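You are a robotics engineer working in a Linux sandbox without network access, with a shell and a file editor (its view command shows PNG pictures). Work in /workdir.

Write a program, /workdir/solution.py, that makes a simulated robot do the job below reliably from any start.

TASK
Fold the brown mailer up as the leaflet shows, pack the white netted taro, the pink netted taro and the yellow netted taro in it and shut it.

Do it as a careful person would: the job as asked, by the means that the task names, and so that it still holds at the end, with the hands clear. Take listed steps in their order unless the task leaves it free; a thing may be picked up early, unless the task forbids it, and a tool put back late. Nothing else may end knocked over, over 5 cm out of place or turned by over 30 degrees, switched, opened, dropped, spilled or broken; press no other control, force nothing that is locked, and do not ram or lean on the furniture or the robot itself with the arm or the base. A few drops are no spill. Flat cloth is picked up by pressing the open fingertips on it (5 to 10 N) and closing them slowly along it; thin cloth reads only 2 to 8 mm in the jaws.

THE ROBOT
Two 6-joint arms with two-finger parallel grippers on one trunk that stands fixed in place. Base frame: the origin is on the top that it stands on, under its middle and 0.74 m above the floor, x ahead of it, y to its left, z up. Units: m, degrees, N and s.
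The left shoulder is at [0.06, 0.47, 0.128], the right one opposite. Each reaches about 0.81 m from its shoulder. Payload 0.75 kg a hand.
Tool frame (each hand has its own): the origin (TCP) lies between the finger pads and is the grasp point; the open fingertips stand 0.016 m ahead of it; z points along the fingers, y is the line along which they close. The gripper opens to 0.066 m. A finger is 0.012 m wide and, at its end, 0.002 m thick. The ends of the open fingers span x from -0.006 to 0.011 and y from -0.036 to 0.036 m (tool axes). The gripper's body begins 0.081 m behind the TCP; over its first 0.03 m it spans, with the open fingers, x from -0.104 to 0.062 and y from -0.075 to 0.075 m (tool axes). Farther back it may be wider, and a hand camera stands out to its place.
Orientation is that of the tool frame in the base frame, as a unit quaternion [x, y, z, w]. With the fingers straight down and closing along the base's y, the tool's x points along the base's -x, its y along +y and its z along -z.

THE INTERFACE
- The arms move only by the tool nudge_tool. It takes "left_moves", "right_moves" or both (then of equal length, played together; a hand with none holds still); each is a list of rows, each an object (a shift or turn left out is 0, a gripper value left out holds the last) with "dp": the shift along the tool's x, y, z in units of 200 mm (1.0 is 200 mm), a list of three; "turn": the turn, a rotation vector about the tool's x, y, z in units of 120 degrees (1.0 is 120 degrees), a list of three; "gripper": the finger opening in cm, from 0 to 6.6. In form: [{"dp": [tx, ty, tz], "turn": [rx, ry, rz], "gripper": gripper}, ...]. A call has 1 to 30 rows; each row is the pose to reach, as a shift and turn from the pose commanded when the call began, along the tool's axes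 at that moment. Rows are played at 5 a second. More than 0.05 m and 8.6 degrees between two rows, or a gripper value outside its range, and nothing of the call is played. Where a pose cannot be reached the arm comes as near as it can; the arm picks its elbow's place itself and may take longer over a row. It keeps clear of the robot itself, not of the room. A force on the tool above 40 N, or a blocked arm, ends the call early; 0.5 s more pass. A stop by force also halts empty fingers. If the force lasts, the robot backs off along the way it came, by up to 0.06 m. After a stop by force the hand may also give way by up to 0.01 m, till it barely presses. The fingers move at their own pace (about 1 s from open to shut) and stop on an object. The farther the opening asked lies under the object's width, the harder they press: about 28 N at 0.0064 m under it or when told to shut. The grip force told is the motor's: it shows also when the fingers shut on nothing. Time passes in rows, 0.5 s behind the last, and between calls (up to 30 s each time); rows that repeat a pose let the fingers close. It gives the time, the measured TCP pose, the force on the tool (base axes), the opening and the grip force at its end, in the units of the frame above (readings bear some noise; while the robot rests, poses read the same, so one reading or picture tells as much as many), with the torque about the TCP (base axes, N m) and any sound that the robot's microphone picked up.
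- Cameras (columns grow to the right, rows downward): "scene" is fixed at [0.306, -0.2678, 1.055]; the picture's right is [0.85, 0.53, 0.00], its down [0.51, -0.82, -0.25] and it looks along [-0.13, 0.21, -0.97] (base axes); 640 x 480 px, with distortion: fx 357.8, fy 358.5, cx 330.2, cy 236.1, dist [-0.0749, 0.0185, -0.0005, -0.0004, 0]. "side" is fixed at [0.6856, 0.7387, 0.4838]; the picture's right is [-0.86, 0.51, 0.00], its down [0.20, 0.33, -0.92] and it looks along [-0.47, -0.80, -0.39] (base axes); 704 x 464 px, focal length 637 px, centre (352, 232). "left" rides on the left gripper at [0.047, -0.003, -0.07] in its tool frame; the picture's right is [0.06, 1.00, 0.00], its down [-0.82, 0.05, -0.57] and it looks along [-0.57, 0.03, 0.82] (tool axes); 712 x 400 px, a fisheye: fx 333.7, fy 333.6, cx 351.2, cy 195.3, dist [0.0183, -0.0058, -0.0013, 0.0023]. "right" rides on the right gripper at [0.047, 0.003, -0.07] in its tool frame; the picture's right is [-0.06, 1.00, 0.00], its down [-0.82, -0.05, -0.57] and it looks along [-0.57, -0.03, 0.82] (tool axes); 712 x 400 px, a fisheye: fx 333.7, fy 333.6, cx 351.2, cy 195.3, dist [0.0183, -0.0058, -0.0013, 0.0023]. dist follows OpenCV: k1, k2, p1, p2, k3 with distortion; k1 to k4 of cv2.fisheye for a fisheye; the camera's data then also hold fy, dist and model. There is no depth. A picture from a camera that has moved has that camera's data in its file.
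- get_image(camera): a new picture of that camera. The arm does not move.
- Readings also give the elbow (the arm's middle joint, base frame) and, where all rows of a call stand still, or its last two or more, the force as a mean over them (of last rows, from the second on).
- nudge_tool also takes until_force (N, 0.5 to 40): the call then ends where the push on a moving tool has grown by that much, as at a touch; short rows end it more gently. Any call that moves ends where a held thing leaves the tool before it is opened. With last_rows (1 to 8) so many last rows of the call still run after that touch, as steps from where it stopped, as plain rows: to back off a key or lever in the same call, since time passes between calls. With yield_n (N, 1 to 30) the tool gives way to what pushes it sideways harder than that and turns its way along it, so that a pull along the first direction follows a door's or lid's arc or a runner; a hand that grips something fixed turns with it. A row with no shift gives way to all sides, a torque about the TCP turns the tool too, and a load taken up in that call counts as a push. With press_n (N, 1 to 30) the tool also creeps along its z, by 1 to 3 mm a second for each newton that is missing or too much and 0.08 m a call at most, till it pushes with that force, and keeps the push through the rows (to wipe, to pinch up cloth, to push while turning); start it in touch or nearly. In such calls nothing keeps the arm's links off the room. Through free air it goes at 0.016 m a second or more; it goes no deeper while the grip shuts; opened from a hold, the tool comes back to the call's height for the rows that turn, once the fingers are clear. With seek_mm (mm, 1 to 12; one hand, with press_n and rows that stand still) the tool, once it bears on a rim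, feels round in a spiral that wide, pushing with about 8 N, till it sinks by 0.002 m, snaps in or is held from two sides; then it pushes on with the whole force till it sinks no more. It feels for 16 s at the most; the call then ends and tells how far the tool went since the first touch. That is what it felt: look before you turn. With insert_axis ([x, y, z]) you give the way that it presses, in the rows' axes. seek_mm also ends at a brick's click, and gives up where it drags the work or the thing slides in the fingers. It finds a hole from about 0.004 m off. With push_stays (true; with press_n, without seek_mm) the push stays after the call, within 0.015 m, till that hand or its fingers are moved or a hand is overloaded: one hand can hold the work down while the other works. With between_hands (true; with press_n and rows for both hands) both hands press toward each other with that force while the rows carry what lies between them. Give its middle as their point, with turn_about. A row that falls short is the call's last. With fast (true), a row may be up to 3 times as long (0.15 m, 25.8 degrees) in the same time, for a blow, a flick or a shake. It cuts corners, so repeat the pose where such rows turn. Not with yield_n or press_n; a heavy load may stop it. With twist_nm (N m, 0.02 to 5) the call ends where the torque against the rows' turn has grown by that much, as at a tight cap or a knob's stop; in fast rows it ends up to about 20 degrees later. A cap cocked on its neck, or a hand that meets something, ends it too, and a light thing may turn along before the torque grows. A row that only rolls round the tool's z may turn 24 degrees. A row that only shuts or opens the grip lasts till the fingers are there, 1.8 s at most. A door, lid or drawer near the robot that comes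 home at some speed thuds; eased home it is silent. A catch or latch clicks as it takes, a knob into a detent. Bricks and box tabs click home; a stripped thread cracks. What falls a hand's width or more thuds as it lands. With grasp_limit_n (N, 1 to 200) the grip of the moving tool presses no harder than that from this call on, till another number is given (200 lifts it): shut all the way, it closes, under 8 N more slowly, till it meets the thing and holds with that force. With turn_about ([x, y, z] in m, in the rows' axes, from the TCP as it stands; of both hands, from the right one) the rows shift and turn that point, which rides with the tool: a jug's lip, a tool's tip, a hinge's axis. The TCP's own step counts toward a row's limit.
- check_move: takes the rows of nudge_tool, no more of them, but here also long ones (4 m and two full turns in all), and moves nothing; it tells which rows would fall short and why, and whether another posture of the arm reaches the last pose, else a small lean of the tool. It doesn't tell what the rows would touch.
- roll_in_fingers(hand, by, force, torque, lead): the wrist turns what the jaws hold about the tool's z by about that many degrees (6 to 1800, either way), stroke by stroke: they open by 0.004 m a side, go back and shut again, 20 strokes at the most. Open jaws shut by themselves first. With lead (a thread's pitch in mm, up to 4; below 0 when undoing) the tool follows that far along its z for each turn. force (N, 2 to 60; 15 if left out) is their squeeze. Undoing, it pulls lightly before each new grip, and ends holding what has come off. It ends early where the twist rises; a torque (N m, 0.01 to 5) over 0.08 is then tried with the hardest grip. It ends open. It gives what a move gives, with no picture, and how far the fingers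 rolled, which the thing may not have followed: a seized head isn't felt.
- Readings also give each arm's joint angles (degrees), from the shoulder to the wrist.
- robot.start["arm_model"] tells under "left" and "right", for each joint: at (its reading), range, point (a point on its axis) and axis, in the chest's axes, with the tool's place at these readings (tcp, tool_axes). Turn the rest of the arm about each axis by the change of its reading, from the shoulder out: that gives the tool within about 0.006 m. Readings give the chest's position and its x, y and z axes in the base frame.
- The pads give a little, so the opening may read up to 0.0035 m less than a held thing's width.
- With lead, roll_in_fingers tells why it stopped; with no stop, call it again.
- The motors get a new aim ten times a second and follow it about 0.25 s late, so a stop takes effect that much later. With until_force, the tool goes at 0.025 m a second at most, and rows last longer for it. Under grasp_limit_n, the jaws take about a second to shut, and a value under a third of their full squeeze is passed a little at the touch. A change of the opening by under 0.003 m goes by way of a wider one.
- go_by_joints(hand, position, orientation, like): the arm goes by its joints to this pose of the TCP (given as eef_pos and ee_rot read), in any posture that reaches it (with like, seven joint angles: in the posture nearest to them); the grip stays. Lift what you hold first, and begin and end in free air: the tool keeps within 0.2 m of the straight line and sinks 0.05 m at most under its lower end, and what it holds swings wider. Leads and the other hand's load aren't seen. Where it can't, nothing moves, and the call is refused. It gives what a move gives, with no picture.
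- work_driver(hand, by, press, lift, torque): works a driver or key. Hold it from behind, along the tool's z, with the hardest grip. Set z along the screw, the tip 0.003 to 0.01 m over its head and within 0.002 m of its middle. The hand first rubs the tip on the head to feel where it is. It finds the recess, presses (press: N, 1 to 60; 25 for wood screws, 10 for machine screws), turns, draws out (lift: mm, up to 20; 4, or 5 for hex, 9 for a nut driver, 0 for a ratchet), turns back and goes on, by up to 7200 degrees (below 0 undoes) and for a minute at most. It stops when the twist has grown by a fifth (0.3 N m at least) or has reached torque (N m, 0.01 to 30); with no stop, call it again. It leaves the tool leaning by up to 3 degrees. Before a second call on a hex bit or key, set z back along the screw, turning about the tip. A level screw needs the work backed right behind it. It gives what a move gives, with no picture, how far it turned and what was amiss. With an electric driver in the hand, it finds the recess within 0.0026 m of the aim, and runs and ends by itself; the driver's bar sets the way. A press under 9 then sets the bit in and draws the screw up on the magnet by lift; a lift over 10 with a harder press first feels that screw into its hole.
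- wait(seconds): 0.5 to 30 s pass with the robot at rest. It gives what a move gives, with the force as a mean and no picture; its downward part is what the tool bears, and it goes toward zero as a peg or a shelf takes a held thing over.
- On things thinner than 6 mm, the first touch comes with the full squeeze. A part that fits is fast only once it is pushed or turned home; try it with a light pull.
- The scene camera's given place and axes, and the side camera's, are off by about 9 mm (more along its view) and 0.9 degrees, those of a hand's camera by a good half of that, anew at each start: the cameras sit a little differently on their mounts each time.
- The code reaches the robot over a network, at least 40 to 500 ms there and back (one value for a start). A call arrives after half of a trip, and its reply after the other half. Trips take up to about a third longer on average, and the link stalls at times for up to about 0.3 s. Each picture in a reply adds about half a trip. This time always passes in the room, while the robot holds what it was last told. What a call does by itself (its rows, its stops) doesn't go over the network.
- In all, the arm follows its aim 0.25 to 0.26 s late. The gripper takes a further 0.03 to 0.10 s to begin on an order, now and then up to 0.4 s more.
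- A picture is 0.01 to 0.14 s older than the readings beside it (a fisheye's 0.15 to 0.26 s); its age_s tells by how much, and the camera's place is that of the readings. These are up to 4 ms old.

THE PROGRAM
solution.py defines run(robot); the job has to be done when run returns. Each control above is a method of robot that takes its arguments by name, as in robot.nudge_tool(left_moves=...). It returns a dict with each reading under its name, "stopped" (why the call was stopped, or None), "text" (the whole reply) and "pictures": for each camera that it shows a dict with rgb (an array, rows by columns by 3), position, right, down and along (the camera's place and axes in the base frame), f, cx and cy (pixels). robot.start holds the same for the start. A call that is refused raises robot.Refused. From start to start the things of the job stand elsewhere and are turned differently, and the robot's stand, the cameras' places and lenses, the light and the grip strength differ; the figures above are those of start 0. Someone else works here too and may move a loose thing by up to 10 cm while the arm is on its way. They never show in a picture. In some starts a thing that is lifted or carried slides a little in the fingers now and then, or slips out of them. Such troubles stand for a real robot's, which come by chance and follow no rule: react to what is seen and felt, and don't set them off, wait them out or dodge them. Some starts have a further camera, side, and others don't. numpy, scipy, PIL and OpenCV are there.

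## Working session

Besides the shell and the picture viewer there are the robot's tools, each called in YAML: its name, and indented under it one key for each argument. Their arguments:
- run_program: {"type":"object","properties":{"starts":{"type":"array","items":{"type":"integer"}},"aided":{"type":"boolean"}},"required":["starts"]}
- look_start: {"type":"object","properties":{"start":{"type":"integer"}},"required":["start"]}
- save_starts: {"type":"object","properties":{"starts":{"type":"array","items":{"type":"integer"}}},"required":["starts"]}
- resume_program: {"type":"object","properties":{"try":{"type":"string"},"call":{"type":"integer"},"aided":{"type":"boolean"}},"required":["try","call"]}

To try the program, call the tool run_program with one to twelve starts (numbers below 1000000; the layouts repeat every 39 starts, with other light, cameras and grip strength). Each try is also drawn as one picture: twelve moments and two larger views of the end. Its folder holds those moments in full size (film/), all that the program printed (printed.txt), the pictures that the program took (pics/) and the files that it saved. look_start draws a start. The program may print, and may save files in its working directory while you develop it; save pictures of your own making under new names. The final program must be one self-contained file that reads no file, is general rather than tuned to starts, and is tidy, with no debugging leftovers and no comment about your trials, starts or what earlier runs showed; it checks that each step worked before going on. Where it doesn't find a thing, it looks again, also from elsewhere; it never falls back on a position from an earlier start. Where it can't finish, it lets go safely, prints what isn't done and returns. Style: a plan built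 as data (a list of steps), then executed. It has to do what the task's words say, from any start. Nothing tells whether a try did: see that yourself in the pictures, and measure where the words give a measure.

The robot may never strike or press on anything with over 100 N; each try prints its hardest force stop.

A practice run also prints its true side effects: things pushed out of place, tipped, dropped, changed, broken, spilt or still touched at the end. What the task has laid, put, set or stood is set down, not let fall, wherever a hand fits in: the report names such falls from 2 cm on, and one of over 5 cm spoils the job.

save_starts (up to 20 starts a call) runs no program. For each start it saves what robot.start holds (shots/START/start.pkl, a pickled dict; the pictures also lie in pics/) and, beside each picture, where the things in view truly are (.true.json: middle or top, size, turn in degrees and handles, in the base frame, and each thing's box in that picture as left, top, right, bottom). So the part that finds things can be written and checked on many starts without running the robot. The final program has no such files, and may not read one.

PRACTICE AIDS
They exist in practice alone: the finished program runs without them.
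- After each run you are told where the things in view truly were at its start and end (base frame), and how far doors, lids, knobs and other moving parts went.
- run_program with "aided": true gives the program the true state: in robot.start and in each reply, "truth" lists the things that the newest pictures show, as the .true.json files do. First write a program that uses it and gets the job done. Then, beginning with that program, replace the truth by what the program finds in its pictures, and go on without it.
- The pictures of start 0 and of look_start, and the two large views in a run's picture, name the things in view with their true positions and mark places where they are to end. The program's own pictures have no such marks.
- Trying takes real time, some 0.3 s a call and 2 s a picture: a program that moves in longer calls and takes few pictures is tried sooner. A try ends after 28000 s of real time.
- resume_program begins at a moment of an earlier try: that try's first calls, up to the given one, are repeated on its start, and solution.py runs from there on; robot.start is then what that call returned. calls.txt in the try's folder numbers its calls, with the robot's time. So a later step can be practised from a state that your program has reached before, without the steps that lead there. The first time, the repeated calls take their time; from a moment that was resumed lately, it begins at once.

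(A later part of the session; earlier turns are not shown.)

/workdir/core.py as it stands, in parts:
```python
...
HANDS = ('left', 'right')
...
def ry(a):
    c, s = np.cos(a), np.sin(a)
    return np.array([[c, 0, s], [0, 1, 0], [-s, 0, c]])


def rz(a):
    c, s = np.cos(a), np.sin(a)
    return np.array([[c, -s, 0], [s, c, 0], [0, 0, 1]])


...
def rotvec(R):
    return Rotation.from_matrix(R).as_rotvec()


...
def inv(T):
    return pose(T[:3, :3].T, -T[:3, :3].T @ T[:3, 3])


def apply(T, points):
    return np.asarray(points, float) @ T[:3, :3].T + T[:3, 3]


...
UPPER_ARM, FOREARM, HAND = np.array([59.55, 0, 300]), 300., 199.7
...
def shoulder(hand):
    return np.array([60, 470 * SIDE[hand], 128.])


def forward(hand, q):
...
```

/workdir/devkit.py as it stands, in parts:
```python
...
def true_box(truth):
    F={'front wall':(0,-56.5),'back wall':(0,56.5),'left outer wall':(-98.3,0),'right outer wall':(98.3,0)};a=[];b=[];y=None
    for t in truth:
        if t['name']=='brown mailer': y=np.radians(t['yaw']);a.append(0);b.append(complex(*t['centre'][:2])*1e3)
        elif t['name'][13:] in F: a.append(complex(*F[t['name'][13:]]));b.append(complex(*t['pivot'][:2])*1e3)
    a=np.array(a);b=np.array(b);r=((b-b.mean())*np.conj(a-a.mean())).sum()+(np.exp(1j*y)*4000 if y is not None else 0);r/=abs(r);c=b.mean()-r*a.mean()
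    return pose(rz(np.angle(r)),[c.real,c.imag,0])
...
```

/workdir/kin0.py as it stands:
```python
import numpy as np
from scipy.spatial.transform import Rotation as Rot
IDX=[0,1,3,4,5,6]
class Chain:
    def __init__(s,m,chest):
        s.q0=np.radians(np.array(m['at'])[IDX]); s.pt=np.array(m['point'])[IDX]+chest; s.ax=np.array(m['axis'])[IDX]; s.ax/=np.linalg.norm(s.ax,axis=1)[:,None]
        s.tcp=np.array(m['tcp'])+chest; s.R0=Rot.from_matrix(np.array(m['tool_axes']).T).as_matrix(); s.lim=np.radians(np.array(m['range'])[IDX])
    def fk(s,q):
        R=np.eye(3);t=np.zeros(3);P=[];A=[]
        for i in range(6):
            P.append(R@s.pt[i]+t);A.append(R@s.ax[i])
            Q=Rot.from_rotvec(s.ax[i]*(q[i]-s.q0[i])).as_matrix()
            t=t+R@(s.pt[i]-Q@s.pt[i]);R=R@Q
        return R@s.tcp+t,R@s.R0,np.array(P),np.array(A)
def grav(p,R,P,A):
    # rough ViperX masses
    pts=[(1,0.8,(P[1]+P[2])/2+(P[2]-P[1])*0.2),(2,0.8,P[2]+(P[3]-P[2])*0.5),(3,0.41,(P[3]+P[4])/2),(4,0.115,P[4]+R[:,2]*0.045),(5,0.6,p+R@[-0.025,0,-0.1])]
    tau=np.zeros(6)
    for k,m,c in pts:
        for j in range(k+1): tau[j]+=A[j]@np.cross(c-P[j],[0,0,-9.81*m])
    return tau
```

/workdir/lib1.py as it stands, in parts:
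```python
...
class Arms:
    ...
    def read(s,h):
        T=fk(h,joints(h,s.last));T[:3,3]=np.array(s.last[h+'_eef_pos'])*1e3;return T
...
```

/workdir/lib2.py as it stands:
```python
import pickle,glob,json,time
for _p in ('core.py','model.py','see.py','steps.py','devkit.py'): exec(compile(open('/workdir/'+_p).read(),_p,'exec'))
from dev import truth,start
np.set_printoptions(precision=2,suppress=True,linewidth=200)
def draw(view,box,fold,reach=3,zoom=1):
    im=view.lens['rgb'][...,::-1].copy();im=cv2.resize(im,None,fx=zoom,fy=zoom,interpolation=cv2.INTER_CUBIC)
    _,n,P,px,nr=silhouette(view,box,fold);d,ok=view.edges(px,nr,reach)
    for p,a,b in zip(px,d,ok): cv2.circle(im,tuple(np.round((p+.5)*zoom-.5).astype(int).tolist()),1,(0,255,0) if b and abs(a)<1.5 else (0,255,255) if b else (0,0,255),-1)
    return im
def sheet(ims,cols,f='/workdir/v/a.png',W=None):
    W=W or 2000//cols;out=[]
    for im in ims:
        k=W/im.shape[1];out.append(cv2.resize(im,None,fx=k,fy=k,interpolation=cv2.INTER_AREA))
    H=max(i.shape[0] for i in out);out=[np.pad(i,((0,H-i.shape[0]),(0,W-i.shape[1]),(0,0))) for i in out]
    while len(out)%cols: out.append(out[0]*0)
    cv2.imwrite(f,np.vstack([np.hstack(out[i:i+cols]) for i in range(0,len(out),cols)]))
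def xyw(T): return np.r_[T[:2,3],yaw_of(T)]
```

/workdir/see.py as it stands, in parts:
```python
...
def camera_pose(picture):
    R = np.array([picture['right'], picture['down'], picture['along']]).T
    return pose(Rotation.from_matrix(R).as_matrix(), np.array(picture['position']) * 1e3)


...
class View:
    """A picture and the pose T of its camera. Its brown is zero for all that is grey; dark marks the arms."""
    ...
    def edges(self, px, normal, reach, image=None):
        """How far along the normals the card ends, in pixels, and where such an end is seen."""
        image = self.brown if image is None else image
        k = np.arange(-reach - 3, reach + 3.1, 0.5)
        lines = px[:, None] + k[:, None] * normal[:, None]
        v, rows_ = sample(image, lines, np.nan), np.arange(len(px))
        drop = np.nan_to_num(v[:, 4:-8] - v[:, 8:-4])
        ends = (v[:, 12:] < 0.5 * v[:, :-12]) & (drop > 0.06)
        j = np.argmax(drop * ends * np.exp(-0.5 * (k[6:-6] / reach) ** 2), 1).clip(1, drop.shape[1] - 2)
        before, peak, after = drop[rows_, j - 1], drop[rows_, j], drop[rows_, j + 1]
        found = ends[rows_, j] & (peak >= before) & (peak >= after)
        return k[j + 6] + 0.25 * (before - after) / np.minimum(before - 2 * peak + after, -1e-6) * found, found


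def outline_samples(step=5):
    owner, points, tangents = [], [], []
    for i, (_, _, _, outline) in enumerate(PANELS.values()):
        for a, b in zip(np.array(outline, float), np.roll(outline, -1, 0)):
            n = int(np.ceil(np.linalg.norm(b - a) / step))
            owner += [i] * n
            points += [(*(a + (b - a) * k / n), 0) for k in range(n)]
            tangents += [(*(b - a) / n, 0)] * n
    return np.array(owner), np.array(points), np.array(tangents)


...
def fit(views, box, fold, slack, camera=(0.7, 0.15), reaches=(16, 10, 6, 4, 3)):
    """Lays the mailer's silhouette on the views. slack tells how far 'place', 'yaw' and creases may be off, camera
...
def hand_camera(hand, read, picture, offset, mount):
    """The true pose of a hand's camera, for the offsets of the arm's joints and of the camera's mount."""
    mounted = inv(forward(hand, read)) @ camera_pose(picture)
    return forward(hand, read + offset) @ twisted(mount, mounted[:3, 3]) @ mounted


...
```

View /workdir/v/a.png

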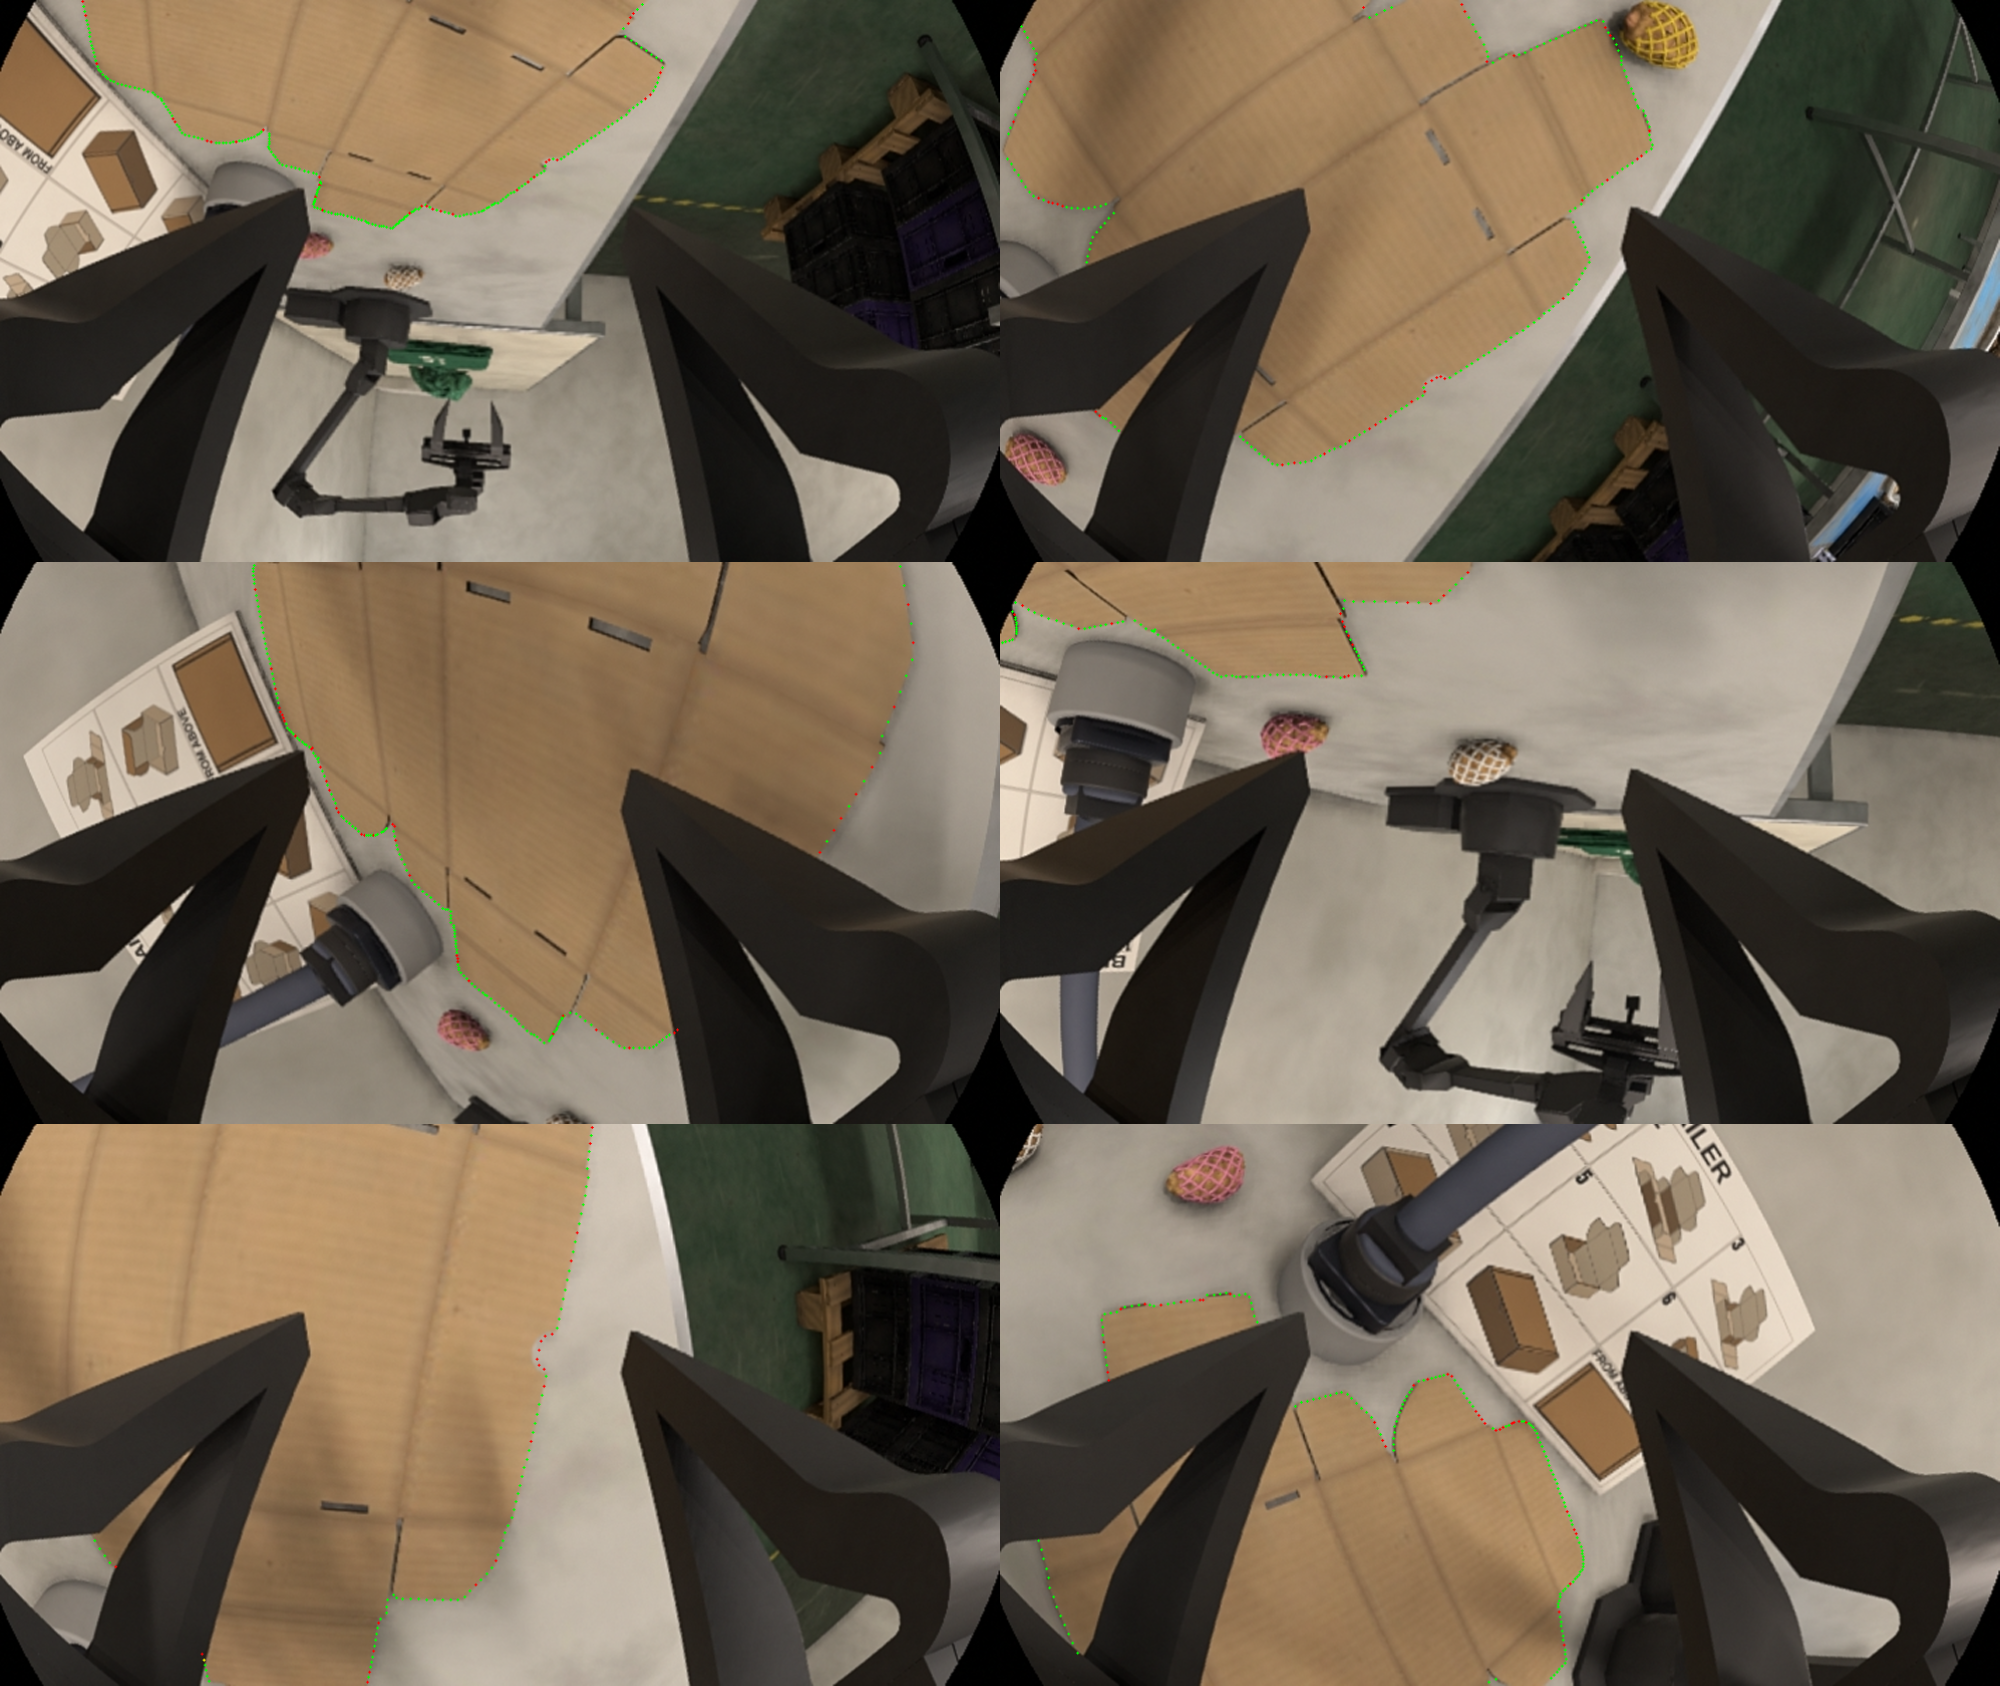

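```bash
cd /workdir; python - <<'E'
s=open('see.py').read()
old=s[s.index("        ends = (v[:, 12:]"):s.index("def outline_samples")]
new='''        before, peak, after = drop[:, :-2], drop[:, 1:-1], drop[:, 2:]
        ends = (v[:, 13:-1] < 0.5 * v[:, 1:-13]) & (peak > 0.06) & (peak >= before) & (peak >= after)
        where = k[7:-7] + 0.25 * (before - after) / np.minimum(before - 2 * peak + after, -1e-6) * ends
        j = np.argmax(peak * ends * np.exp(-0.5 * (where / reach) ** 2), 1)
        return where[rows_, j], ends[rows_, j]


'''
open('see.py','w').write(s.replace(old,new))
E
cat > t4.py <<'E'
from lib2 import *
out={}
for f in sorted(glob.glob('runs/041_*/cal.pkl')):
    n=int(f.split('start')[1].split('/')[0]);D=pickle.load(open(f,'rb'))
    T=true_box([t for t in {t['name']:t for d in D for t in d[3]}.values()]);L=[]
    for c,q,p,tr,keys in D[1:]:
        v=View(p,camera_pose(p))
        _,_,sh,cov=fit([v],T,{},{},(15,3),(40,28,18,10,6,4,3))
        L.append((c,q[c],{k:x for k,x in p.items() if k!='rgb'},v.T,sh,cov[3:,3:]))
    print(n,np.round([l[4] for l in L],2));out[n]=(T,L)
pickle.dump(out,open('t4.pkl','wb'))
E
OMP_NUM_THREADS=1 python t4.py
```

```text
13 [0.91 0.95 0.87 0.92 0.87 0.91 0.87 0.97 0.89 0.91 0.98 0.78 0.93 0.96 0.92 0.87 0.98 0.88]
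19 [0.98 0.95 0.83 0.65 0.96 0.91 0.97 0.93 0.96 0.96 0.92 0.76 0.8  0.96 0.95 0.91 0.97 0.89]
2 [0.89 0.95 0.81 0.84 0.91 0.93 0.89 0.98 0.97 0.92 0.93 0.78 0.9  0.94 0.92 0.93 0.99 0.95]
29 [0.99 0.97 0.98 0.98 0.94 0.98 0.96 0.92 0.97 0.96 0.94 0.97 0.93 0.96 0.97 0.92 0.92 0.95]
30 [0.98 0.93 0.84 0.85 0.94 0.89 0.84 0.98 0.95 0.94 0.98 0.95 0.9  0.95 0.92 0.91 0.96 0.95]
6 [0.98 0.97 0.84 0.84 0.96 0.97 0.97 0.97 0.97 0.98 0.98 0.8  0.84 0.93 0.97 0.96 0.98 0.91]
7 [0.99 0.95 0.84 0.73 0.96 0.97 0.96 0.98 0.96 0.97 0.97 0.79 0.81 0.91 0.95 0.96 0.97 0.96]
```

```bash
cd /workdir; cat > t5.py <<'E'
from lib2 import *
import sys
out=pickle.load(open('t4.pkl','rb'))
def gn(f,x,it=4):
    for _ in range(it):
        r=f(x);J=np.array([(f(x+1e-4*e)-r)/1e-4 for e in np.eye(len(x))]).T
        x=x-np.linalg.lstsq(J,r,rcond=None)[0]
    return x
if __name__=='__main__':
  for n,(T,L) in out.items():
    for h in HANDS:
        S=[l for l in L if l[0]==h];sp=np.r_[[2]*6,[3]*3,[.7]*3]
        def mis(x):
            o=[]
            for c,q,p,M,sh,cov in S:
                C=hand_camera(c,q,p,np.radians(x[:6]),x[6:12]);W=np.linalg.inv(np.linalg.cholesky(cov+np.diag([.5]*3+[.15]*3)**2))
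                d=np.r_[(M-C)[:3,3],np.degrees(rotvec(M[:3,:3]@C[:3,:3].T))];o.append((W@d,d))
            return o
        x=gn(lambda x:np.r_[np.concatenate([a for a,b in mis(x)]),x/sp],np.zeros(12))
        print(n,h,x,np.round([np.linalg.norm(a) for a,b in mis(x)],1))
        if str(n) in sys.argv: print(np.array([b for a,b in mis(x)]))
E
OMP_NUM_THREADS=1 python t5.py 29 6
```

```text
13 left [ 1.07 -0.11 -0.14 -2.93  0.64  4.69  5.83 -3.46  1.05 -0.63  0.09  0.64] [6.5 3.9 5.1 3.2 5.5 2.4 4.6 6.1 7.5]
13 right [ 0.01 -0.64  0.61  1.25 -1.19  1.88  2.05  1.66 -7.68 -0.56 -0.34  0.24] [7.5 4.8 6.5 2.8 4.3 2.2 5.6 5.5 7.6]
19 left [-0.29  0.38 -0.11  1.74  1.02 -0.77 -5.67  0.2   7.05  0.02  0.55 -0.05] [2.6 4.2 3.3 3.8 3.  4.1 3.  5.9 2.3]
19 right [ 1.    0.31  0.08 -2.27 -0.99  0.74 -0.55 -8.2  -1.3   0.12  0.29  0.43] [2.4 1.2 3.9 4.  2.1 3.1 1.9 4.6 3.3]
2 left [-1.42 -1.21  2.05 -0.94 -5.3  -0.9   6.6  -0.09 -0.83  0.15 -0.16 -0.19] [13.3  9.6 13.3  7.3  8.3  6.4  9.1  7.7 13.4]
2 right [ 0.11 -0.25  0.4   0.09 -0.58 -1.55  4.85  5.09 -3.51  0.42 -0.1  -0.38] [4.2 5.1 2.7 3.8 3.2 2.6 4.7 5.5 2.6]
29 left [ 0.77  0.11 -0.19 -1.47  0.93  0.54  0.56  5.74  2.22  0.1  -0.14 -0.25] [3.6 8.  1.9 3.3 3.1 2.4 3.2 2.4 6.9]
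[[ 2.42  1.22 -2.61 -0.12  0.27  0.05]
 [ 6.26  4.64  0.11 -0.75  0.9  -0.35]
 [ 0.16  1.08  0.14  0.1  -0.17 -0.03]
 [-0.55  2.22  0.93  0.11  0.11 -0.02]
 [ 0.77  0.26 -1.23 -0.72  0.25 -0.24]
 [ 0.27 -1.17  0.07  0.33  0.04 -0.27]
 [ 0.28  0.59  0.59 -0.04  0.42 -0.2 ]
 [-2.98 -3.32  1.1   0.44 -0.29 -0.14]
 [ 3.35 -0.37 -3.23 -0.42  0.19  0.03]]
29 right [ 0.63 -0.35  0.63 -0.18 -1.81 -0.54  1.4  -2.43  0.86  0.32 -0.57  0.14] [4.9 3.1 4.  3.1 5.7 4.1 4.9 5.5 2.7]
[[-4.19 -2.84 -1.22  0.13 -0.39 -0.53]
 [-5.51 -0.22  1.69 -0.06 -0.38 -0.16]
 [-1.61 -0.69 -3.12  0.02 -0.02 -0.13]
 [ 0.25 -1.09  0.92  0.17 -0.27 -0.01]
 [-3.94  0.18 -3.12  0.51 -0.41 -0.43]
 [ 2.02 -8.24 -5.52  1.17  0.47 -0.59]
 [-0.38 -3.28 -0.08  0.3   0.58 -0.23]
 [-1.82 -0.62 -0.12  0.74 -0.47 -0.03]
 [ 0.41 -1.84 -2.86  0.19 -0.06 -0.23]]
30 left [-1.02  0.03  0.08  1.83 -1.21  0.77  1.9   1.05  3.95 -0.35  0.2  -0.02] [3.3 2.  2.5 2.8 3.6 2.9 4.5 3.7 3.5]
30 right [ -0.55  -0.14  -0.25   1.09   0.68  -2.58   8.76  -4.76 -10.99  -0.48  -0.54   0.1 ] [7.  6.6 3.1 4.4 5.4 1.1 6.3 5.7 9.3]
6 left [-0.68 -0.12  0.37  1.31 -0.9   1.88  1.59  0.93 -1.83  0.29  0.18  0.19] [2.7 4.  3.2 2.  2.2 3.  3.4 4.2 4.3]
[[-1.25  0.95 -1.01 -0.04 -0.09  0.12]
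 [ 2.83  0.8   1.98 -0.13  0.64 -0.13]
 [-0.95  0.83 -1.36  0.01 -0.05  0.15]
 [-1.06 -0.82  0.91  0.17 -0.22  0.06]
 [-1.03  0.16 -0.66 -0.18  0.08  0.1 ]
 [ 1.85 -0.6   0.5   0.07 -0.01  0.04]
 [ 4.01 -1.68 -0.66  0.51  0.75  0.63]
 [ 0.14 -1.52 -0.79 -0.09  0.12 -0.59]
 [ 0.74  2.53 -3.   -0.56 -0.3  -0.05]]
6 right [ 2.01 -0.21  0.78 -2.96 -3.43 -0.87  1.11  8.19 -2.18 -0.02 -0.21 -0.54] [6.3 4.8 5.  3.7 4.6 4.6 4.9 4.4 6.8]
[[-4.69 -0.8   0.52  0.03 -0.48 -0.29]
 [ 0.18  1.72  1.85 -0.17  0.51 -0.28]
 [-1.12 -1.93 -1.19  0.08 -0.13 -0.52]
 [ 0.14  0.48  0.28  0.03 -0.55 -0.15]
 [-2.94  1.94 -0.55 -0.08 -0.44 -0.38]
 [ 1.73 -0.71 -0.66  0.25 -0.45 -0.05]
 [ 0.39  2.63 -0.79 -0.69  0.57 -0.12]
 [-1.04  2.01 -0.41  0.21 -0.51  0.19]
 [-4.76 -2.03 -1.4   0.37 -0.67 -0.19]]
7 left [ 0.1   0.65 -0.88  1.61  2.07 -2.79  0.27  7.48 -4.84 -0.23 -0.13 -0.68] [3.2 3.5 2.8 3.1 1.7 4.4 3.4 4.3 2.6]
7 right [ 0.56  0.57 -0.47 -2.37  0.44 -1.68  3.96  1.82 -0.92 -0.14  0.55 -0.24] [3.3 2.7 1.1 3.6 2.1 3.6 3.1 2.  3.5]
```

```bash
cd /workdir; cat > t6.py <<'E'
from t5 import *
for n in (2,6):
    T,L=out[n]
    for c,q,p,M,sh,cov in L:
        m=inv(forward(c,q))@camera_pose(p);C=camera_pose(p)
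        print(n,c[0],np.degrees(q).round(0),m[:3,3],np.degrees(rotvec(m[:3,:3])),'|',(M-C)[:3,3],np.degrees(rotvec(M[:3,:3]@C[:3,:3].T)))
E
OMP_NUM_THREADS=1 python t6.py; cat cal1.py | head -60
```

```text
2 l [ -2. -30.  40. -35.  81.  93.] [ 46.95  -2.91 -70.12] [-28.17 -26.44  83.7 ] | [-5.66  7.39 -3.93] [-0.55 -3.86  3.17]
2 l [-75.  -3.  10.  16.  99. -16.] [ 46.78  -2.06 -70.36] [-28.32 -26.28  83.58] | [-15.92  -1.18  -4.97] [-4.89 -0.   -0.91]
2 l [-42.  32. -12. -18. 107.  74.] [ 47.42  -2.63 -70.93] [-28.13 -26.57  83.5 ] | [-10.64  -0.34 -10.6 ] [-2.98 -3.47  1.96]
2 l [-47.  26.   2. -57.  61. 101.] [ 46.87  -2.3  -70.72] [-28.23 -26.39  83.53] | [-6.53 -0.03 -4.73] [-0.67 -2.71  3.85]
2 l [-76.  16.   2.  27.  83.  25.] [ 48.13  -1.7  -70.58] [-28.09 -26.37  83.62] | [-11.38  -3.1   -4.77] [-4.8   0.73 -1.61]
2 l [ -54.   32.  -20.  -61.  110. -113.] [ 47.7   -2.58 -70.93] [-28.02 -26.36  83.53] | [-11.9  -10.14   1.83] [-1.14 -1.92  3.97]
2 l [ -72.   40.  -43.   -8.  100. -143.] [ 47.07  -3.52 -70.8 ] [-28.04 -26.52  83.49] | [-15.26 -12.83   2.4 ] [-4.18 -0.05  1.28]
2 l [ -56.    7.   37. -132.   32.   -4.] [ 47.36  -3.64 -70.38] [-28.12 -26.62  83.57] | [-10.75   0.71  -7.36] [3.75 1.12 2.43]
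2 l [ -8.  -5.  42. -62.  77. -43.] [ 47.92  -3.38 -70.64] [-28.22 -26.41  83.64] | [-6.26  0.42 -6.11] [ 1.29 -1.92  3.6 ]
2 r [  3. -30.  40.  35.  81. -93.] [ 48.54   3.39 -69.89] [-27.   -28.7   90.42] | [-5.36 -7.97 -3.  ] [ 0.27 -1.74  1.01]
2 r [ 75.  -3.  10. -16.  99.  16.] [ 47.73   2.28 -70.11] [-26.57 -28.94  90.39] | [-4.67 -3.43  1.51] [0.48 0.96 2.58]
2 r [ 42.  32. -11.  18. 107. -74.] [ 47.79   2.65 -70.21] [-26.97 -28.51  90.17] | [-0.18 -6.37  4.27] [ 1.67 -0.58  0.96]
2 r [  47.   26.    2.   56.   61. -101.] [ 47.35   2.64 -70.67] [-26.87 -28.67  90.21] | [-0.24 -5.15 -0.94] [ 0.63 -1.56  1.06]
2 r [ 76.  15.   2. -27.  83. -25.] [ 48.23   2.19 -70.08] [-26.8  -28.58  90.19] | [-3.33 -5.39  2.29] [0.2  0.66 2.32]
2 r [ 54.  32. -20.  61. 110. 113.] [ 47.12   2.65 -70.53] [-26.88 -28.54  90.24] | [3.5  3.96 3.16] [ 1.92 -0.27  0.67]
2 r [ 72.  40. -43.   8. 100. 143.] [ 46.36   3.38 -70.57] [-26.99 -28.51  90.32] | [3.22 8.26 3.5 ] [0.33 1.22 1.75]
2 r [ 56.   7.  37. 133.  32.   3.] [ 47.42   3.58 -70.99] [-27.   -28.57  90.17] | [ 5.08 -3.08  4.  ] [-0.57 -0.62  1.63]
2 r [ 8. -5. 43. 62. 77. 43.] [ 47.26   3.16 -70.98] [-26.9  -28.62  90.18] | [ 1.62 -0.66  3.47] [ 0.15 -1.55  0.95]
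6 l [ -3. -30.  40. -35.  81.  93.] [ 47.38  -2.39 -70.12] [-28.43 -26.71  83.62] | [ 1.47  4.15 -2.64] [ 1.46 -1.58 -2.17]
6 l [-75.  -3.  10.  16.  99. -16.] [ 46.86  -3.14 -70.66] [-28.23 -26.43  83.54] | [3.73 1.93 3.25] [ 0.01  0.26 -3.02]
6 l [-42.  32. -11. -18. 107.  74.] [ 46.92  -2.51 -71.03] [-28.13 -26.64  83.66] | [ 1.35 -0.68 -3.32] [-0.49 -0.81 -2.46]
6 l [-47.  26.   3. -57.  60. 101.] [ 46.74  -2.22 -70.29] [-28.25 -26.47  83.65] | [-0.26 -0.56 -1.44] [ 0.45 -2.74 -2.2 ]
6 l [-76.  15.   2.  27.  83.  25.] [ 47.49  -2.03 -70.49] [-28.24 -26.37  83.64] | [-0.34 -2.02  2.4 ] [ 0.63 -0.46 -3.02]
6 l [ -54.   32.  -20.  -61.  110. -113.] [ 47.96  -2.83 -70.89] [-28.06 -26.5   83.61] | [-2.71 -2.13 -0.3 ] [-1.25 -1.67 -0.65]
6 l [ -72.   40.  -43.   -8.  100. -143.] [ 47.21  -3.64 -70.64] [-27.97 -26.58  83.62] | [-1.9  -4.3   0.03] [-0.31 -0.71 -1.88]
6 l [ -56.    7.   37. -132.   32.   -4.] [ 47.1   -4.4  -69.76] [-27.92 -26.75  83.35] | [-9.61 -1.02 -4.4 ] [ 1.39 -2.62 -2.22]
6 l [ -8.  -5.  43. -63.  77. -43.] [ 47.73  -2.97 -70.21] [-28.36 -26.13  83.51] | [-5.37  2.54 -5.69] [ 0.19 -2.49 -1.71]
6 r [  3. -30.  40.  35.  81. -93.] [ 48.78   4.01 -69.79] [-26.77 -28.81  90.35] | [-8.58 -3.75 -3.55] [-2.87 -3.72  1.55]
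6 r [ 75.  -3.  10. -16.  99.  16.] [ 47.43   2.2  -70.25] [-26.84 -28.67  90.36] | [-7.79  9.9  -4.05] [ 1.65 -2.5   4.51]
6 r [ 42.  32. -12.  18. 107. -74.] [ 47.41   3.22 -70.06] [-27.06 -28.6   90.23] | [-7.6   2.66 -0.97] [ 0.63 -3.89  2.56]
6 r [  47.   26.    2.   57.   61. -101.] [ 47.28   3.02 -70.47] [-26.79 -28.67  90.28] | [-10.87  -0.71  -4.97] [-0.88 -5.2   1.78]
6 r [ 76.  15.   2. -27.  83. -25.] [ 48.1    2.63 -70.11] [-26.74 -28.56  90.26] | [-14.27   8.02  -2.41] [ 1.32 -2.86  5.39]
6 r [ 54.  32. -20.  61. 110. 113.] [ 47.38   1.91 -70.41] [-26.66 -28.55  90.32] | [ -6.87  13.74 -14.5 ] [ 0.41 -4.34  0.37]
6 r [ 72.  40. -43.   8. 100. 143.] [ 46.66   2.88 -69.91] [-27.07 -28.63  90.37] | [-3.78 14.99 -2.67] [ 1.17 -3.06  2.8 ]
6 r [ 56.   7.  37. 133.  32.   3.] [ 47.11   3.2  -70.52] [-27.03 -28.6   90.37] | [-11.48   3.94  -7.44] [-4.69 -3.59  2.73]
6 r [ 8. -5. 42. 62. 77. 43.] [ 47.13   2.37 -71.4 ] [-26.98 -28.63  90.27] | [ -4.73   5.58 -10.16] [-3.46 -3.67  1.93]
import numpy as np,pickle
from kin0 import *
from fit0 import camR
from dev import start
np.set_printoptions(precision=2,suppress=True,linewidth=200)
out=pickle.load(open('fit0.pkl','rb'))
for s in (6,1,33):
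  st=start(s)
  for h in ('left','right'):
    ch=Chain(st['arm_model'][h],np.array([0,0,0.128])); rows=[]
    for s_,h_,l,cam,p,R,ng,no,sg,c,RB in out:
        if s_!=s or h_!=h or ng<100 or ng<0.9*no: continue
        q=np.radians(np.array(l[h+'_joint angles'])[IDX]); pf,Rf,P,A=ch.fk(q)
        Rt=Rot.from_quat(l[h+'_ee_rot']); pt=np.array(l[h+'_eef_pos'])
        cp=RB.apply(p)+c; cR=RB*R
        y=np.r_[cp-cam['position'],(cR*camR(cam).inv()).as_rotvec()]
        J=np.vstack([np.cross(A,cam['position']-P).T,A.T]); M=Rt.as_matrix(); Z=np.zeros((3,3))
        tau=grav(pf,Rf,P,A)
        rows.append((y,J,np.block([[M,Z],[Z,M]]),tau,sg,pt-pf,Rt.inv().apply(cam['position']-pt),np.degrees((Rt.inv()*camR(cam)).as_rotvec())))
    print(s,h,len(rows),'fk diff',np.std([r[5] for r in rows],0)*1e3,np.mean([r[5] for r in rows],0)*1e3,'cam',np.mean([r[6] for r in rows],0)*1e3,np.mean([r[7] for r in rows],0))
    for name,fn,pr in (('off',lambda r:np.hstack([r[1],r[2]]),[0.03]*6+[0.005]*3+[0.05]*3),('off+grav',lambda r:np.hstack([r[1],r[2],r[1]*r[3]]),[0.03]*6+[0.005]*3+[0.05]*3+[0.01,0.01,0.01,0.03,0.03,0.03]),
        ('off+grav+bl',lambda r:np.hstack([r[1],r[2],r[1]*r[3],r[1]*np.tanh(r[3]/0.1)]),[0.03]*6+[0.005]*3+[0.05]*3+[0.01,0.01,0.01,0.03,0.03,0.03]+[0.01]*6)):
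        W=np.array([1/0.0007]*3+[1/0.004]*3)
        X=np.vstack([fn(r)*W[:,None] for r in rows]+[np.diag(1/np.array(pr))]); Y=np.r_[np.concatenate([r[0]*W for r in rows]),np.zeros(len(pr))]
        b=np.linalg.lstsq(X,Y,rcond=None)[0]; e=np.array([r[0]-fn(r)@b for r in rows])
        print('  ',name,'rms',e[:,:3].std(0)*1e3,np.degrees(e[:,3:].std(0)),'| q',np.degrees(b[:6]),'cam',b[6:9]*1e3,np.degrees(b[9:12]),np.degrees(b[12:]))
```

```bash
cd /workdir; cat > t7.py <<'E'
from t5 import *
def jac(h,q,p):
    T=forward(h,q);J=[]
    for e in np.eye(6):
        D=forward(h,q+1e-5*e)@inv(T);J.append(np.r_[(apply(D,p)-p)/1e-5*np.pi/180,rotvec(D[:3,:3])/1e-5])
    return np.array(J).T
def grav(h,q):
    R=rz(q[0])@ry(q[1]);el=shoulder(h)+R@UPPER_ARM;T=forward(h,q);wr=T[:3,3]-T[:3,2]*HAND
    t=np.zeros(6)
    for m,p,n in ((0.8,(el+shoulder(h))/2,2),(0.9,(el+wr)/2,3),(0.9,apply(T,(-10,0,-110)),6)):
        t[:n]+=(-m*9.81*jac(h,q,p)[2]*180/np.pi/1e3)[:n]
    return t
rows_={}
for n,(T,L) in out.items():
    for h in HANDS:
        S=[];prev=None
        for c,q,p,M,sh,cov in L:
            if c!=h: continue
            C=camera_pose(p);Rt=forward(h,q)[:3,:3];Z=np.zeros((3,3))
            S.append(dict(y=np.r_[(M-C)[:3,3],np.degrees(rotvec(M[:3,:3]@C[:3,:3].T))],J=jac(h,q,C[:3,3]),Jt=jac(h,q,forward(h,q)[:3,3]),M=np.block([[Rt,Z],[Z,Rt]]),q=q,tau=grav(h,q),cov=cov,way=np.sign(q-prev) if prev is not None else q*0,C=C,T=forward(h,q),h=h));prev=q
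        rows_[n,h]=S
def test(name,fn,pr,sel=slice(0,6),show=False):
    tot=[];ll=0;B=[]
    for key,S in rows_.items():
        W=[np.linalg.inv(np.linalg.cholesky((r['cov']+np.diag([.5]*3+[.12]*3)**2)[sel,sel])) for r in S]
        X=np.vstack([w@fn(r)[sel] for w,r in zip(W,S)]);Y=np.concatenate([w@r['y'][sel] for w,r in zip(W,S)]);P=np.diag(1/np.array(pr,float))
        b=np.linalg.lstsq(np.vstack([X,P]),np.r_[Y,np.zeros(len(pr))],rcond=None)[0];e=Y-X@b
        tot.append(np.sqrt((e**2).mean()));ll+=(e@e+(P@b)@(P@b))/2+.5*np.linalg.slogdet(np.eye(len(pr))+np.diag(pr)@X.T@X@np.diag(pr))[1];B.append(b)
    print(f'{name:14s} nll {ll:6.0f}',np.round(tot,1))
    if show: print(np.array(B))
base=[2]*6+[3]*3+[.5]*3
if __name__=='__main__':
  b0=lambda r:np.c_[r['J'],r['M']]
  test('off',b0,base)
  test('rot only',b0,base,slice(3,6));test('pos only',b0,base,slice(0,3))
  test('gain',lambda r:np.c_[b0(r),r['J']*r['q']],base+[.5]*6)
  test('sin',lambda r:np.c_[b0(r),r['J']*np.sin(r['q']),r['J']*np.cos(r['q'])],base+[.5]*12)
  test('grav',lambda r:np.c_[b0(r),r['J']*r['tau']],base+[.3,.3,.3,1,1,1])
  test('gravsign',lambda r:np.c_[b0(r),r['J']*np.tanh(r['tau']/.1)],base+[.5]*6)
  test('way',lambda r:np.c_[b0(r),r['J']*r['way']],base+[.3]*6)
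  def world(r):
    o=np.eye(6);o[:3,3:]=np.cross(np.eye(3),r['C'][:3,3]-shoulder(r['h'])).T*np.pi/180;return o
  test('base',lambda r:np.c_[b0(r),world(r)],base+[5]*3+[1]*3)
  test('basepos',lambda r:np.c_[b0(r),world(r)[:,:3]],base+[5]*3)
  test('split',lambda r:np.c_[b0(r),r['J']*np.array([1,1,1,0,0,0])[:,None]],base+[1]*6)
E
OMP_NUM_THREADS=1 python t7.py
```

```text
off            nll   2348 [2.4 2.4 1.6 1.4 4.5 1.7 1.9 1.9 1.5 2.6 1.4 2.3 1.4 1.2]
rot only       nll    670 [1.5 1.2 1.4 1.3 1.6 1.8 1.3 1.  1.3 1.5 1.3 1.4 1.  0.8]
pos only       nll   1183 [2.1 2.4 1.5 1.5 4.2 1.5 1.9 1.7 1.2 2.4 1.5 2.2 1.4 1.3]
gain           nll   2024 [2.1 2.1 1.5 1.2 3.4 1.6 1.8 1.5 1.2 2.4 1.2 1.9 1.3 1.1]
sin            nll   1930 [1.9 1.9 1.3 1.1 3.2 1.5 1.7 1.4 1.1 2.2 1.2 1.7 1.2 1. ]
grav           nll   2065 [2.1 2.2 1.5 1.3 3.6 1.6 1.8 1.6 1.2 2.4 1.4 2.  1.3 1.1]
gravsign       nll   2167 [2.2 2.3 1.6 1.4 4.  1.6 1.8 1.7 1.3 2.6 1.3 2.1 1.4 1.2]
way            nll   2167 [2.  2.3 1.4 1.2 4.1 1.5 1.6 1.5 1.2 2.4 1.3 2.1 1.3 1.1]
base           nll   1308 [1.5 1.  1.4 1.3 1.5 1.5 1.2 1.  1.1 1.1 1.3 1.3 1.  0.9]
basepos        nll   1458 [1.7 1.6 1.4 1.3 1.6 1.7 1.5 1.  1.2 2.1 1.3 1.3 1.  0.9]
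split          nll   1933 [2.  2.1 1.5 1.3 3.5 1.6 1.7 1.6 1.3 2.1 1.4 2.  1.1 1. ]
```

```bash
cd /workdir; cat > t8.py <<'E'
from t7 import *
b0=lambda r:np.c_[r['J'],r['M']]
def world(r):
    o=np.eye(6);o[:3,3:]=np.cross(np.eye(3),r['C'][:3,3]-shoulder(r['h'])).T*np.pi/180;return o
b1=lambda r:np.c_[b0(r),world(r)];p1=base+[10]*3+[1]*3
if __name__=='__main__':
  print(list(rows_))
  test('base',b1,p1,show=True)
  test('gain',lambda r:np.c_[b1(r),r['J']*r['q']],p1+[.3]*6)
  test('sin',lambda r:np.c_[b1(r),r['J']*np.sin(r['q']),r['J']*np.cos(r['q'])],p1+[.2]*12)
  test('grav',lambda r:np.c_[b1(r),r['J']*r['tau']],p1+[.1,.1,.1,.5,.5,.5],show=True)
  test('gravsign',lambda r:np.c_[b1(r),r['J']*np.tanh(r['tau']/.1)],p1+[.2]*6)
  test('way',lambda r:np.c_[b1(r),r['J']*r['way']],p1+[.1]*6)
  test('split',lambda r:np.c_[b1(r),r['J']*np.array([1,1,1,0,0,0])[:,None]],p1+[.3]*6)
E
OMP_NUM_THREADS=1 python t8.py
```

```text
[(13, 'left'), (13, 'right'), (19, 'left'), (19, 'right'), (2, 'left'), (2, 'right'), (29, 'left'), (29, 'right'), (30, 'left'), (30, 'right'), (6, 'left'), (6, 'right'), (7, 'left'), (7, 'right')]
base           nll   1328 [1.5 1.  1.4 1.3 1.5 1.5 1.2 1.  1.1 1.1 1.3 1.3 1.  0.9]
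[[  0.65  -0.2   -0.64  -2.81   0.57   4.69   5.25  -3.68   0.83  -0.59   0.16   0.38   0.11   3.45  -2.89  -0.15   0.48   0.16]
 [ -0.04  -0.25  -0.38   0.88  -1.11   2.01   0.51   1.89  -6.98  -0.5   -0.19   0.1   -3.62  -4.3   -0.82   0.28   0.78  -0.01]
 [ -0.51  -0.16   0.42   1.59   1.04  -1.09  -5.18   0.02   5.8    0.06   0.56  -0.04   4.24  -0.8   -2.76   0.05  -0.14  -0.13]
 [  0.72   0.63  -0.11  -2.27  -1.02   0.83  -0.72  -8.49  -1.5    0.13   0.3    0.24  -1.65  -0.44   0.26   0.11  -0.16   0.18]
 [ -0.12  -0.15  -0.2   -0.66  -4.64  -0.42   4.56   0.8   -1.03  -0.12  -0.06  -0.04 -15.92   3.81  -1.91   0.13   0.37  -0.03]
 [  0.15  -0.57   0.3   -0.01  -0.52  -1.65   4.95   5.29  -3.89   0.44  -0.11  -0.22   0.22  -0.37  -1.07  -0.1    0.47   0.04]
 [  0.23  -0.32  -0.04  -1.46   0.77   0.14   0.82   5.79   2.73   0.24  -0.16  -0.15   4.23   1.82  -1.15  -0.06   0.5    0.06]
 [  0.29  -0.04  -0.25  -0.1   -1.55  -0.44   0.33  -2.61  -0.22   0.37  -0.43   0.05  -4.82  -2.85  -3.78   0.01   0.     0.07]
 [ -0.65  -0.32  -0.21   1.87  -0.91   0.81   1.73   1.12   2.54  -0.44   0.18   0.01  -1.9   -0.57  -2.98   0.23   0.32  -0.16]
 [ -0.23  -0.27  -0.49   0.67   0.54  -2.28   8.11  -4.24 -10.9   -0.45  -0.45  -0.01   1.13  -2.06  -1.13   0.38   1.01  -0.06]
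 [ -0.41  -0.17   0.07   1.42  -0.78   2.06   1.37   0.91  -2.1    0.23   0.18   0.11  -1.98   0.15  -0.37   0.1    0.31  -0.1 ]
 [  0.95  -0.27   0.22  -3.06  -2.9   -1.76   1.66   7.66  -3.48   0.13  -0.4   -0.27  -6.98   2.78  -1.71  -0.36   0.13   0.24]
 [ -0.28   0.09  -0.29   1.49   1.98  -3.44   0.84   7.3   -6.19  -0.18  -0.06  -0.4    5.    -0.7   -2.76  -0.01  -0.08  -0.07]
 [  0.66   0.37  -0.11  -2.38   0.32  -1.67   3.99   1.87  -0.93  -0.2    0.58  -0.11   2.84   0.24  -0.19   0.14   0.07   0.16]]
gain           nll   1336 [1.4 0.9 1.2 1.1 1.3 1.4 1.1 0.8 1.  1.  1.2 1.1 0.9 0.9]
sin            nll   1313 [1.3 0.9 1.1 1.1 1.3 1.3 1.1 0.8 1.  1.  1.1 1.1 0.9 0.9]
grav           nll   1333 [1.4 0.9 1.3 1.2 1.3 1.4 1.2 1.  1.1 1.  1.2 1.2 1.  0.9]
[[  0.65  -0.14  -0.7   -2.88   0.49   4.7    5.05  -3.59   1.47  -0.63   0.17   0.38   0.52   3.06  -2.13  -0.44   0.34   0.16  -0.     0.02   0.05   0.54   0.02   0.49]
 [ -0.05  -0.22  -0.42   0.91  -1.11   2.01   0.38   1.82  -6.57  -0.48  -0.17   0.1   -3.4   -4.12  -0.42   0.45   0.71  -0.01   0.     0.01   0.03   0.32   0.18   0.23]
 [ -0.5   -0.04   0.25   1.56   0.95  -1.07  -5.19   0.09   5.95   0.07   0.54  -0.04   4.2   -0.79  -2.49   0.04  -0.18  -0.12   0.    -0.01   0.05   0.1   -0.32   0.1 ]
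 [  0.71   0.8   -0.39  -2.23  -1.09   0.81  -0.77  -8.59  -1.19   0.14   0.29   0.23  -1.68  -0.41   0.75   0.18  -0.21   0.18  -0.    -0.01   0.08   0.21  -0.16   0.08]
 [ -0.11  -0.03  -0.13  -0.77  -4.64  -0.4    4.3    0.94   0.02  -0.19  -0.03  -0.04 -15.32   3.25  -0.87  -0.33   0.17  -0.03   0.     0.03   0.02   0.87   0.43   0.22]
 [  0.14  -0.52   0.23   0.08  -0.66  -1.67   4.7    5.17  -3.03   0.48  -0.09  -0.22   0.84   0.19   0.01   0.26   0.3    0.03   0.     0.03   0.08   0.71  -0.08   0.42]
 [  0.22  -0.51  -0.05  -1.46   0.76   0.14   0.68   5.82   3.01   0.23  -0.14  -0.15   4.63   1.47  -0.88  -0.24   0.47   0.05  -0.     0.04   0.04   0.24   0.19   0.04]
 [  0.3    0.23  -0.27  -0.04  -1.61  -0.42   0.48  -2.65  -0.15   0.34  -0.48   0.04  -4.71  -3.2   -3.65  -0.09  -0.06   0.08   0.    -0.04  -0.01  -0.01  -0.34   0.1 ]
 [ -0.64  -0.25  -0.37   1.83  -0.96   0.83   1.64   1.21   2.95  -0.46   0.18   0.01  -1.74  -0.77  -2.53   0.08   0.24  -0.16  -0.     0.01   0.06   0.32  -0.02   0.09]
 [ -0.21  -0.31  -0.49   0.72   0.53  -2.27   7.91  -4.27 -10.36  -0.41  -0.42  -0.     1.65  -1.66  -0.54   0.66   0.89  -0.05   0.     0.03   0.04   0.49   0.28   0.2 ]
 [ -0.4   -0.24  -0.29   1.44  -0.8    2.07   1.24   0.98  -1.9    0.22   0.18   0.11  -2.    -0.05  -0.07   0.01   0.32  -0.1   -0.     0.02   0.11   0.12   0.05   0.04]
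 [  0.94  -0.16   0.38  -2.95  -3.01  -1.79   1.48   7.54  -2.82   0.16  -0.4   -0.28  -6.47   3.21  -0.9   -0.09  -0.03   0.24   0.     0.02  -0.     0.59  -0.14   0.17]
 [ -0.28   0.25  -0.35   1.47   1.97  -3.44   0.89   7.32  -6.12  -0.18  -0.07  -0.4    4.9   -0.51  -2.64   0.03  -0.1   -0.07  -0.    -0.02   0.     0.01  -0.07   0.06]
 [  0.66   0.44  -0.21  -2.36   0.31  -1.68   3.96   1.84  -0.72  -0.19   0.58  -0.11   2.88   0.27   0.06   0.2    0.04   0.16   0.    -0.     0.03   0.14   0.04   0.03]]
gravsign       nll   1318 [1.4 0.9 1.3 1.2 1.4 1.4 1.2 1.  1.1 1.  1.3 1.2 1.  0.9]
way            nll   1249 [1.1 0.9 1.1 1.1 1.2 1.3 1.1 0.8 0.8 0.9 1.1 0.8 0.9 0.9]
split          nll   1341 [1.5 0.9 1.3 1.3 1.5 1.4 1.2 1.  1.1 1.  1.3 1.2 0.9 0.9]
```

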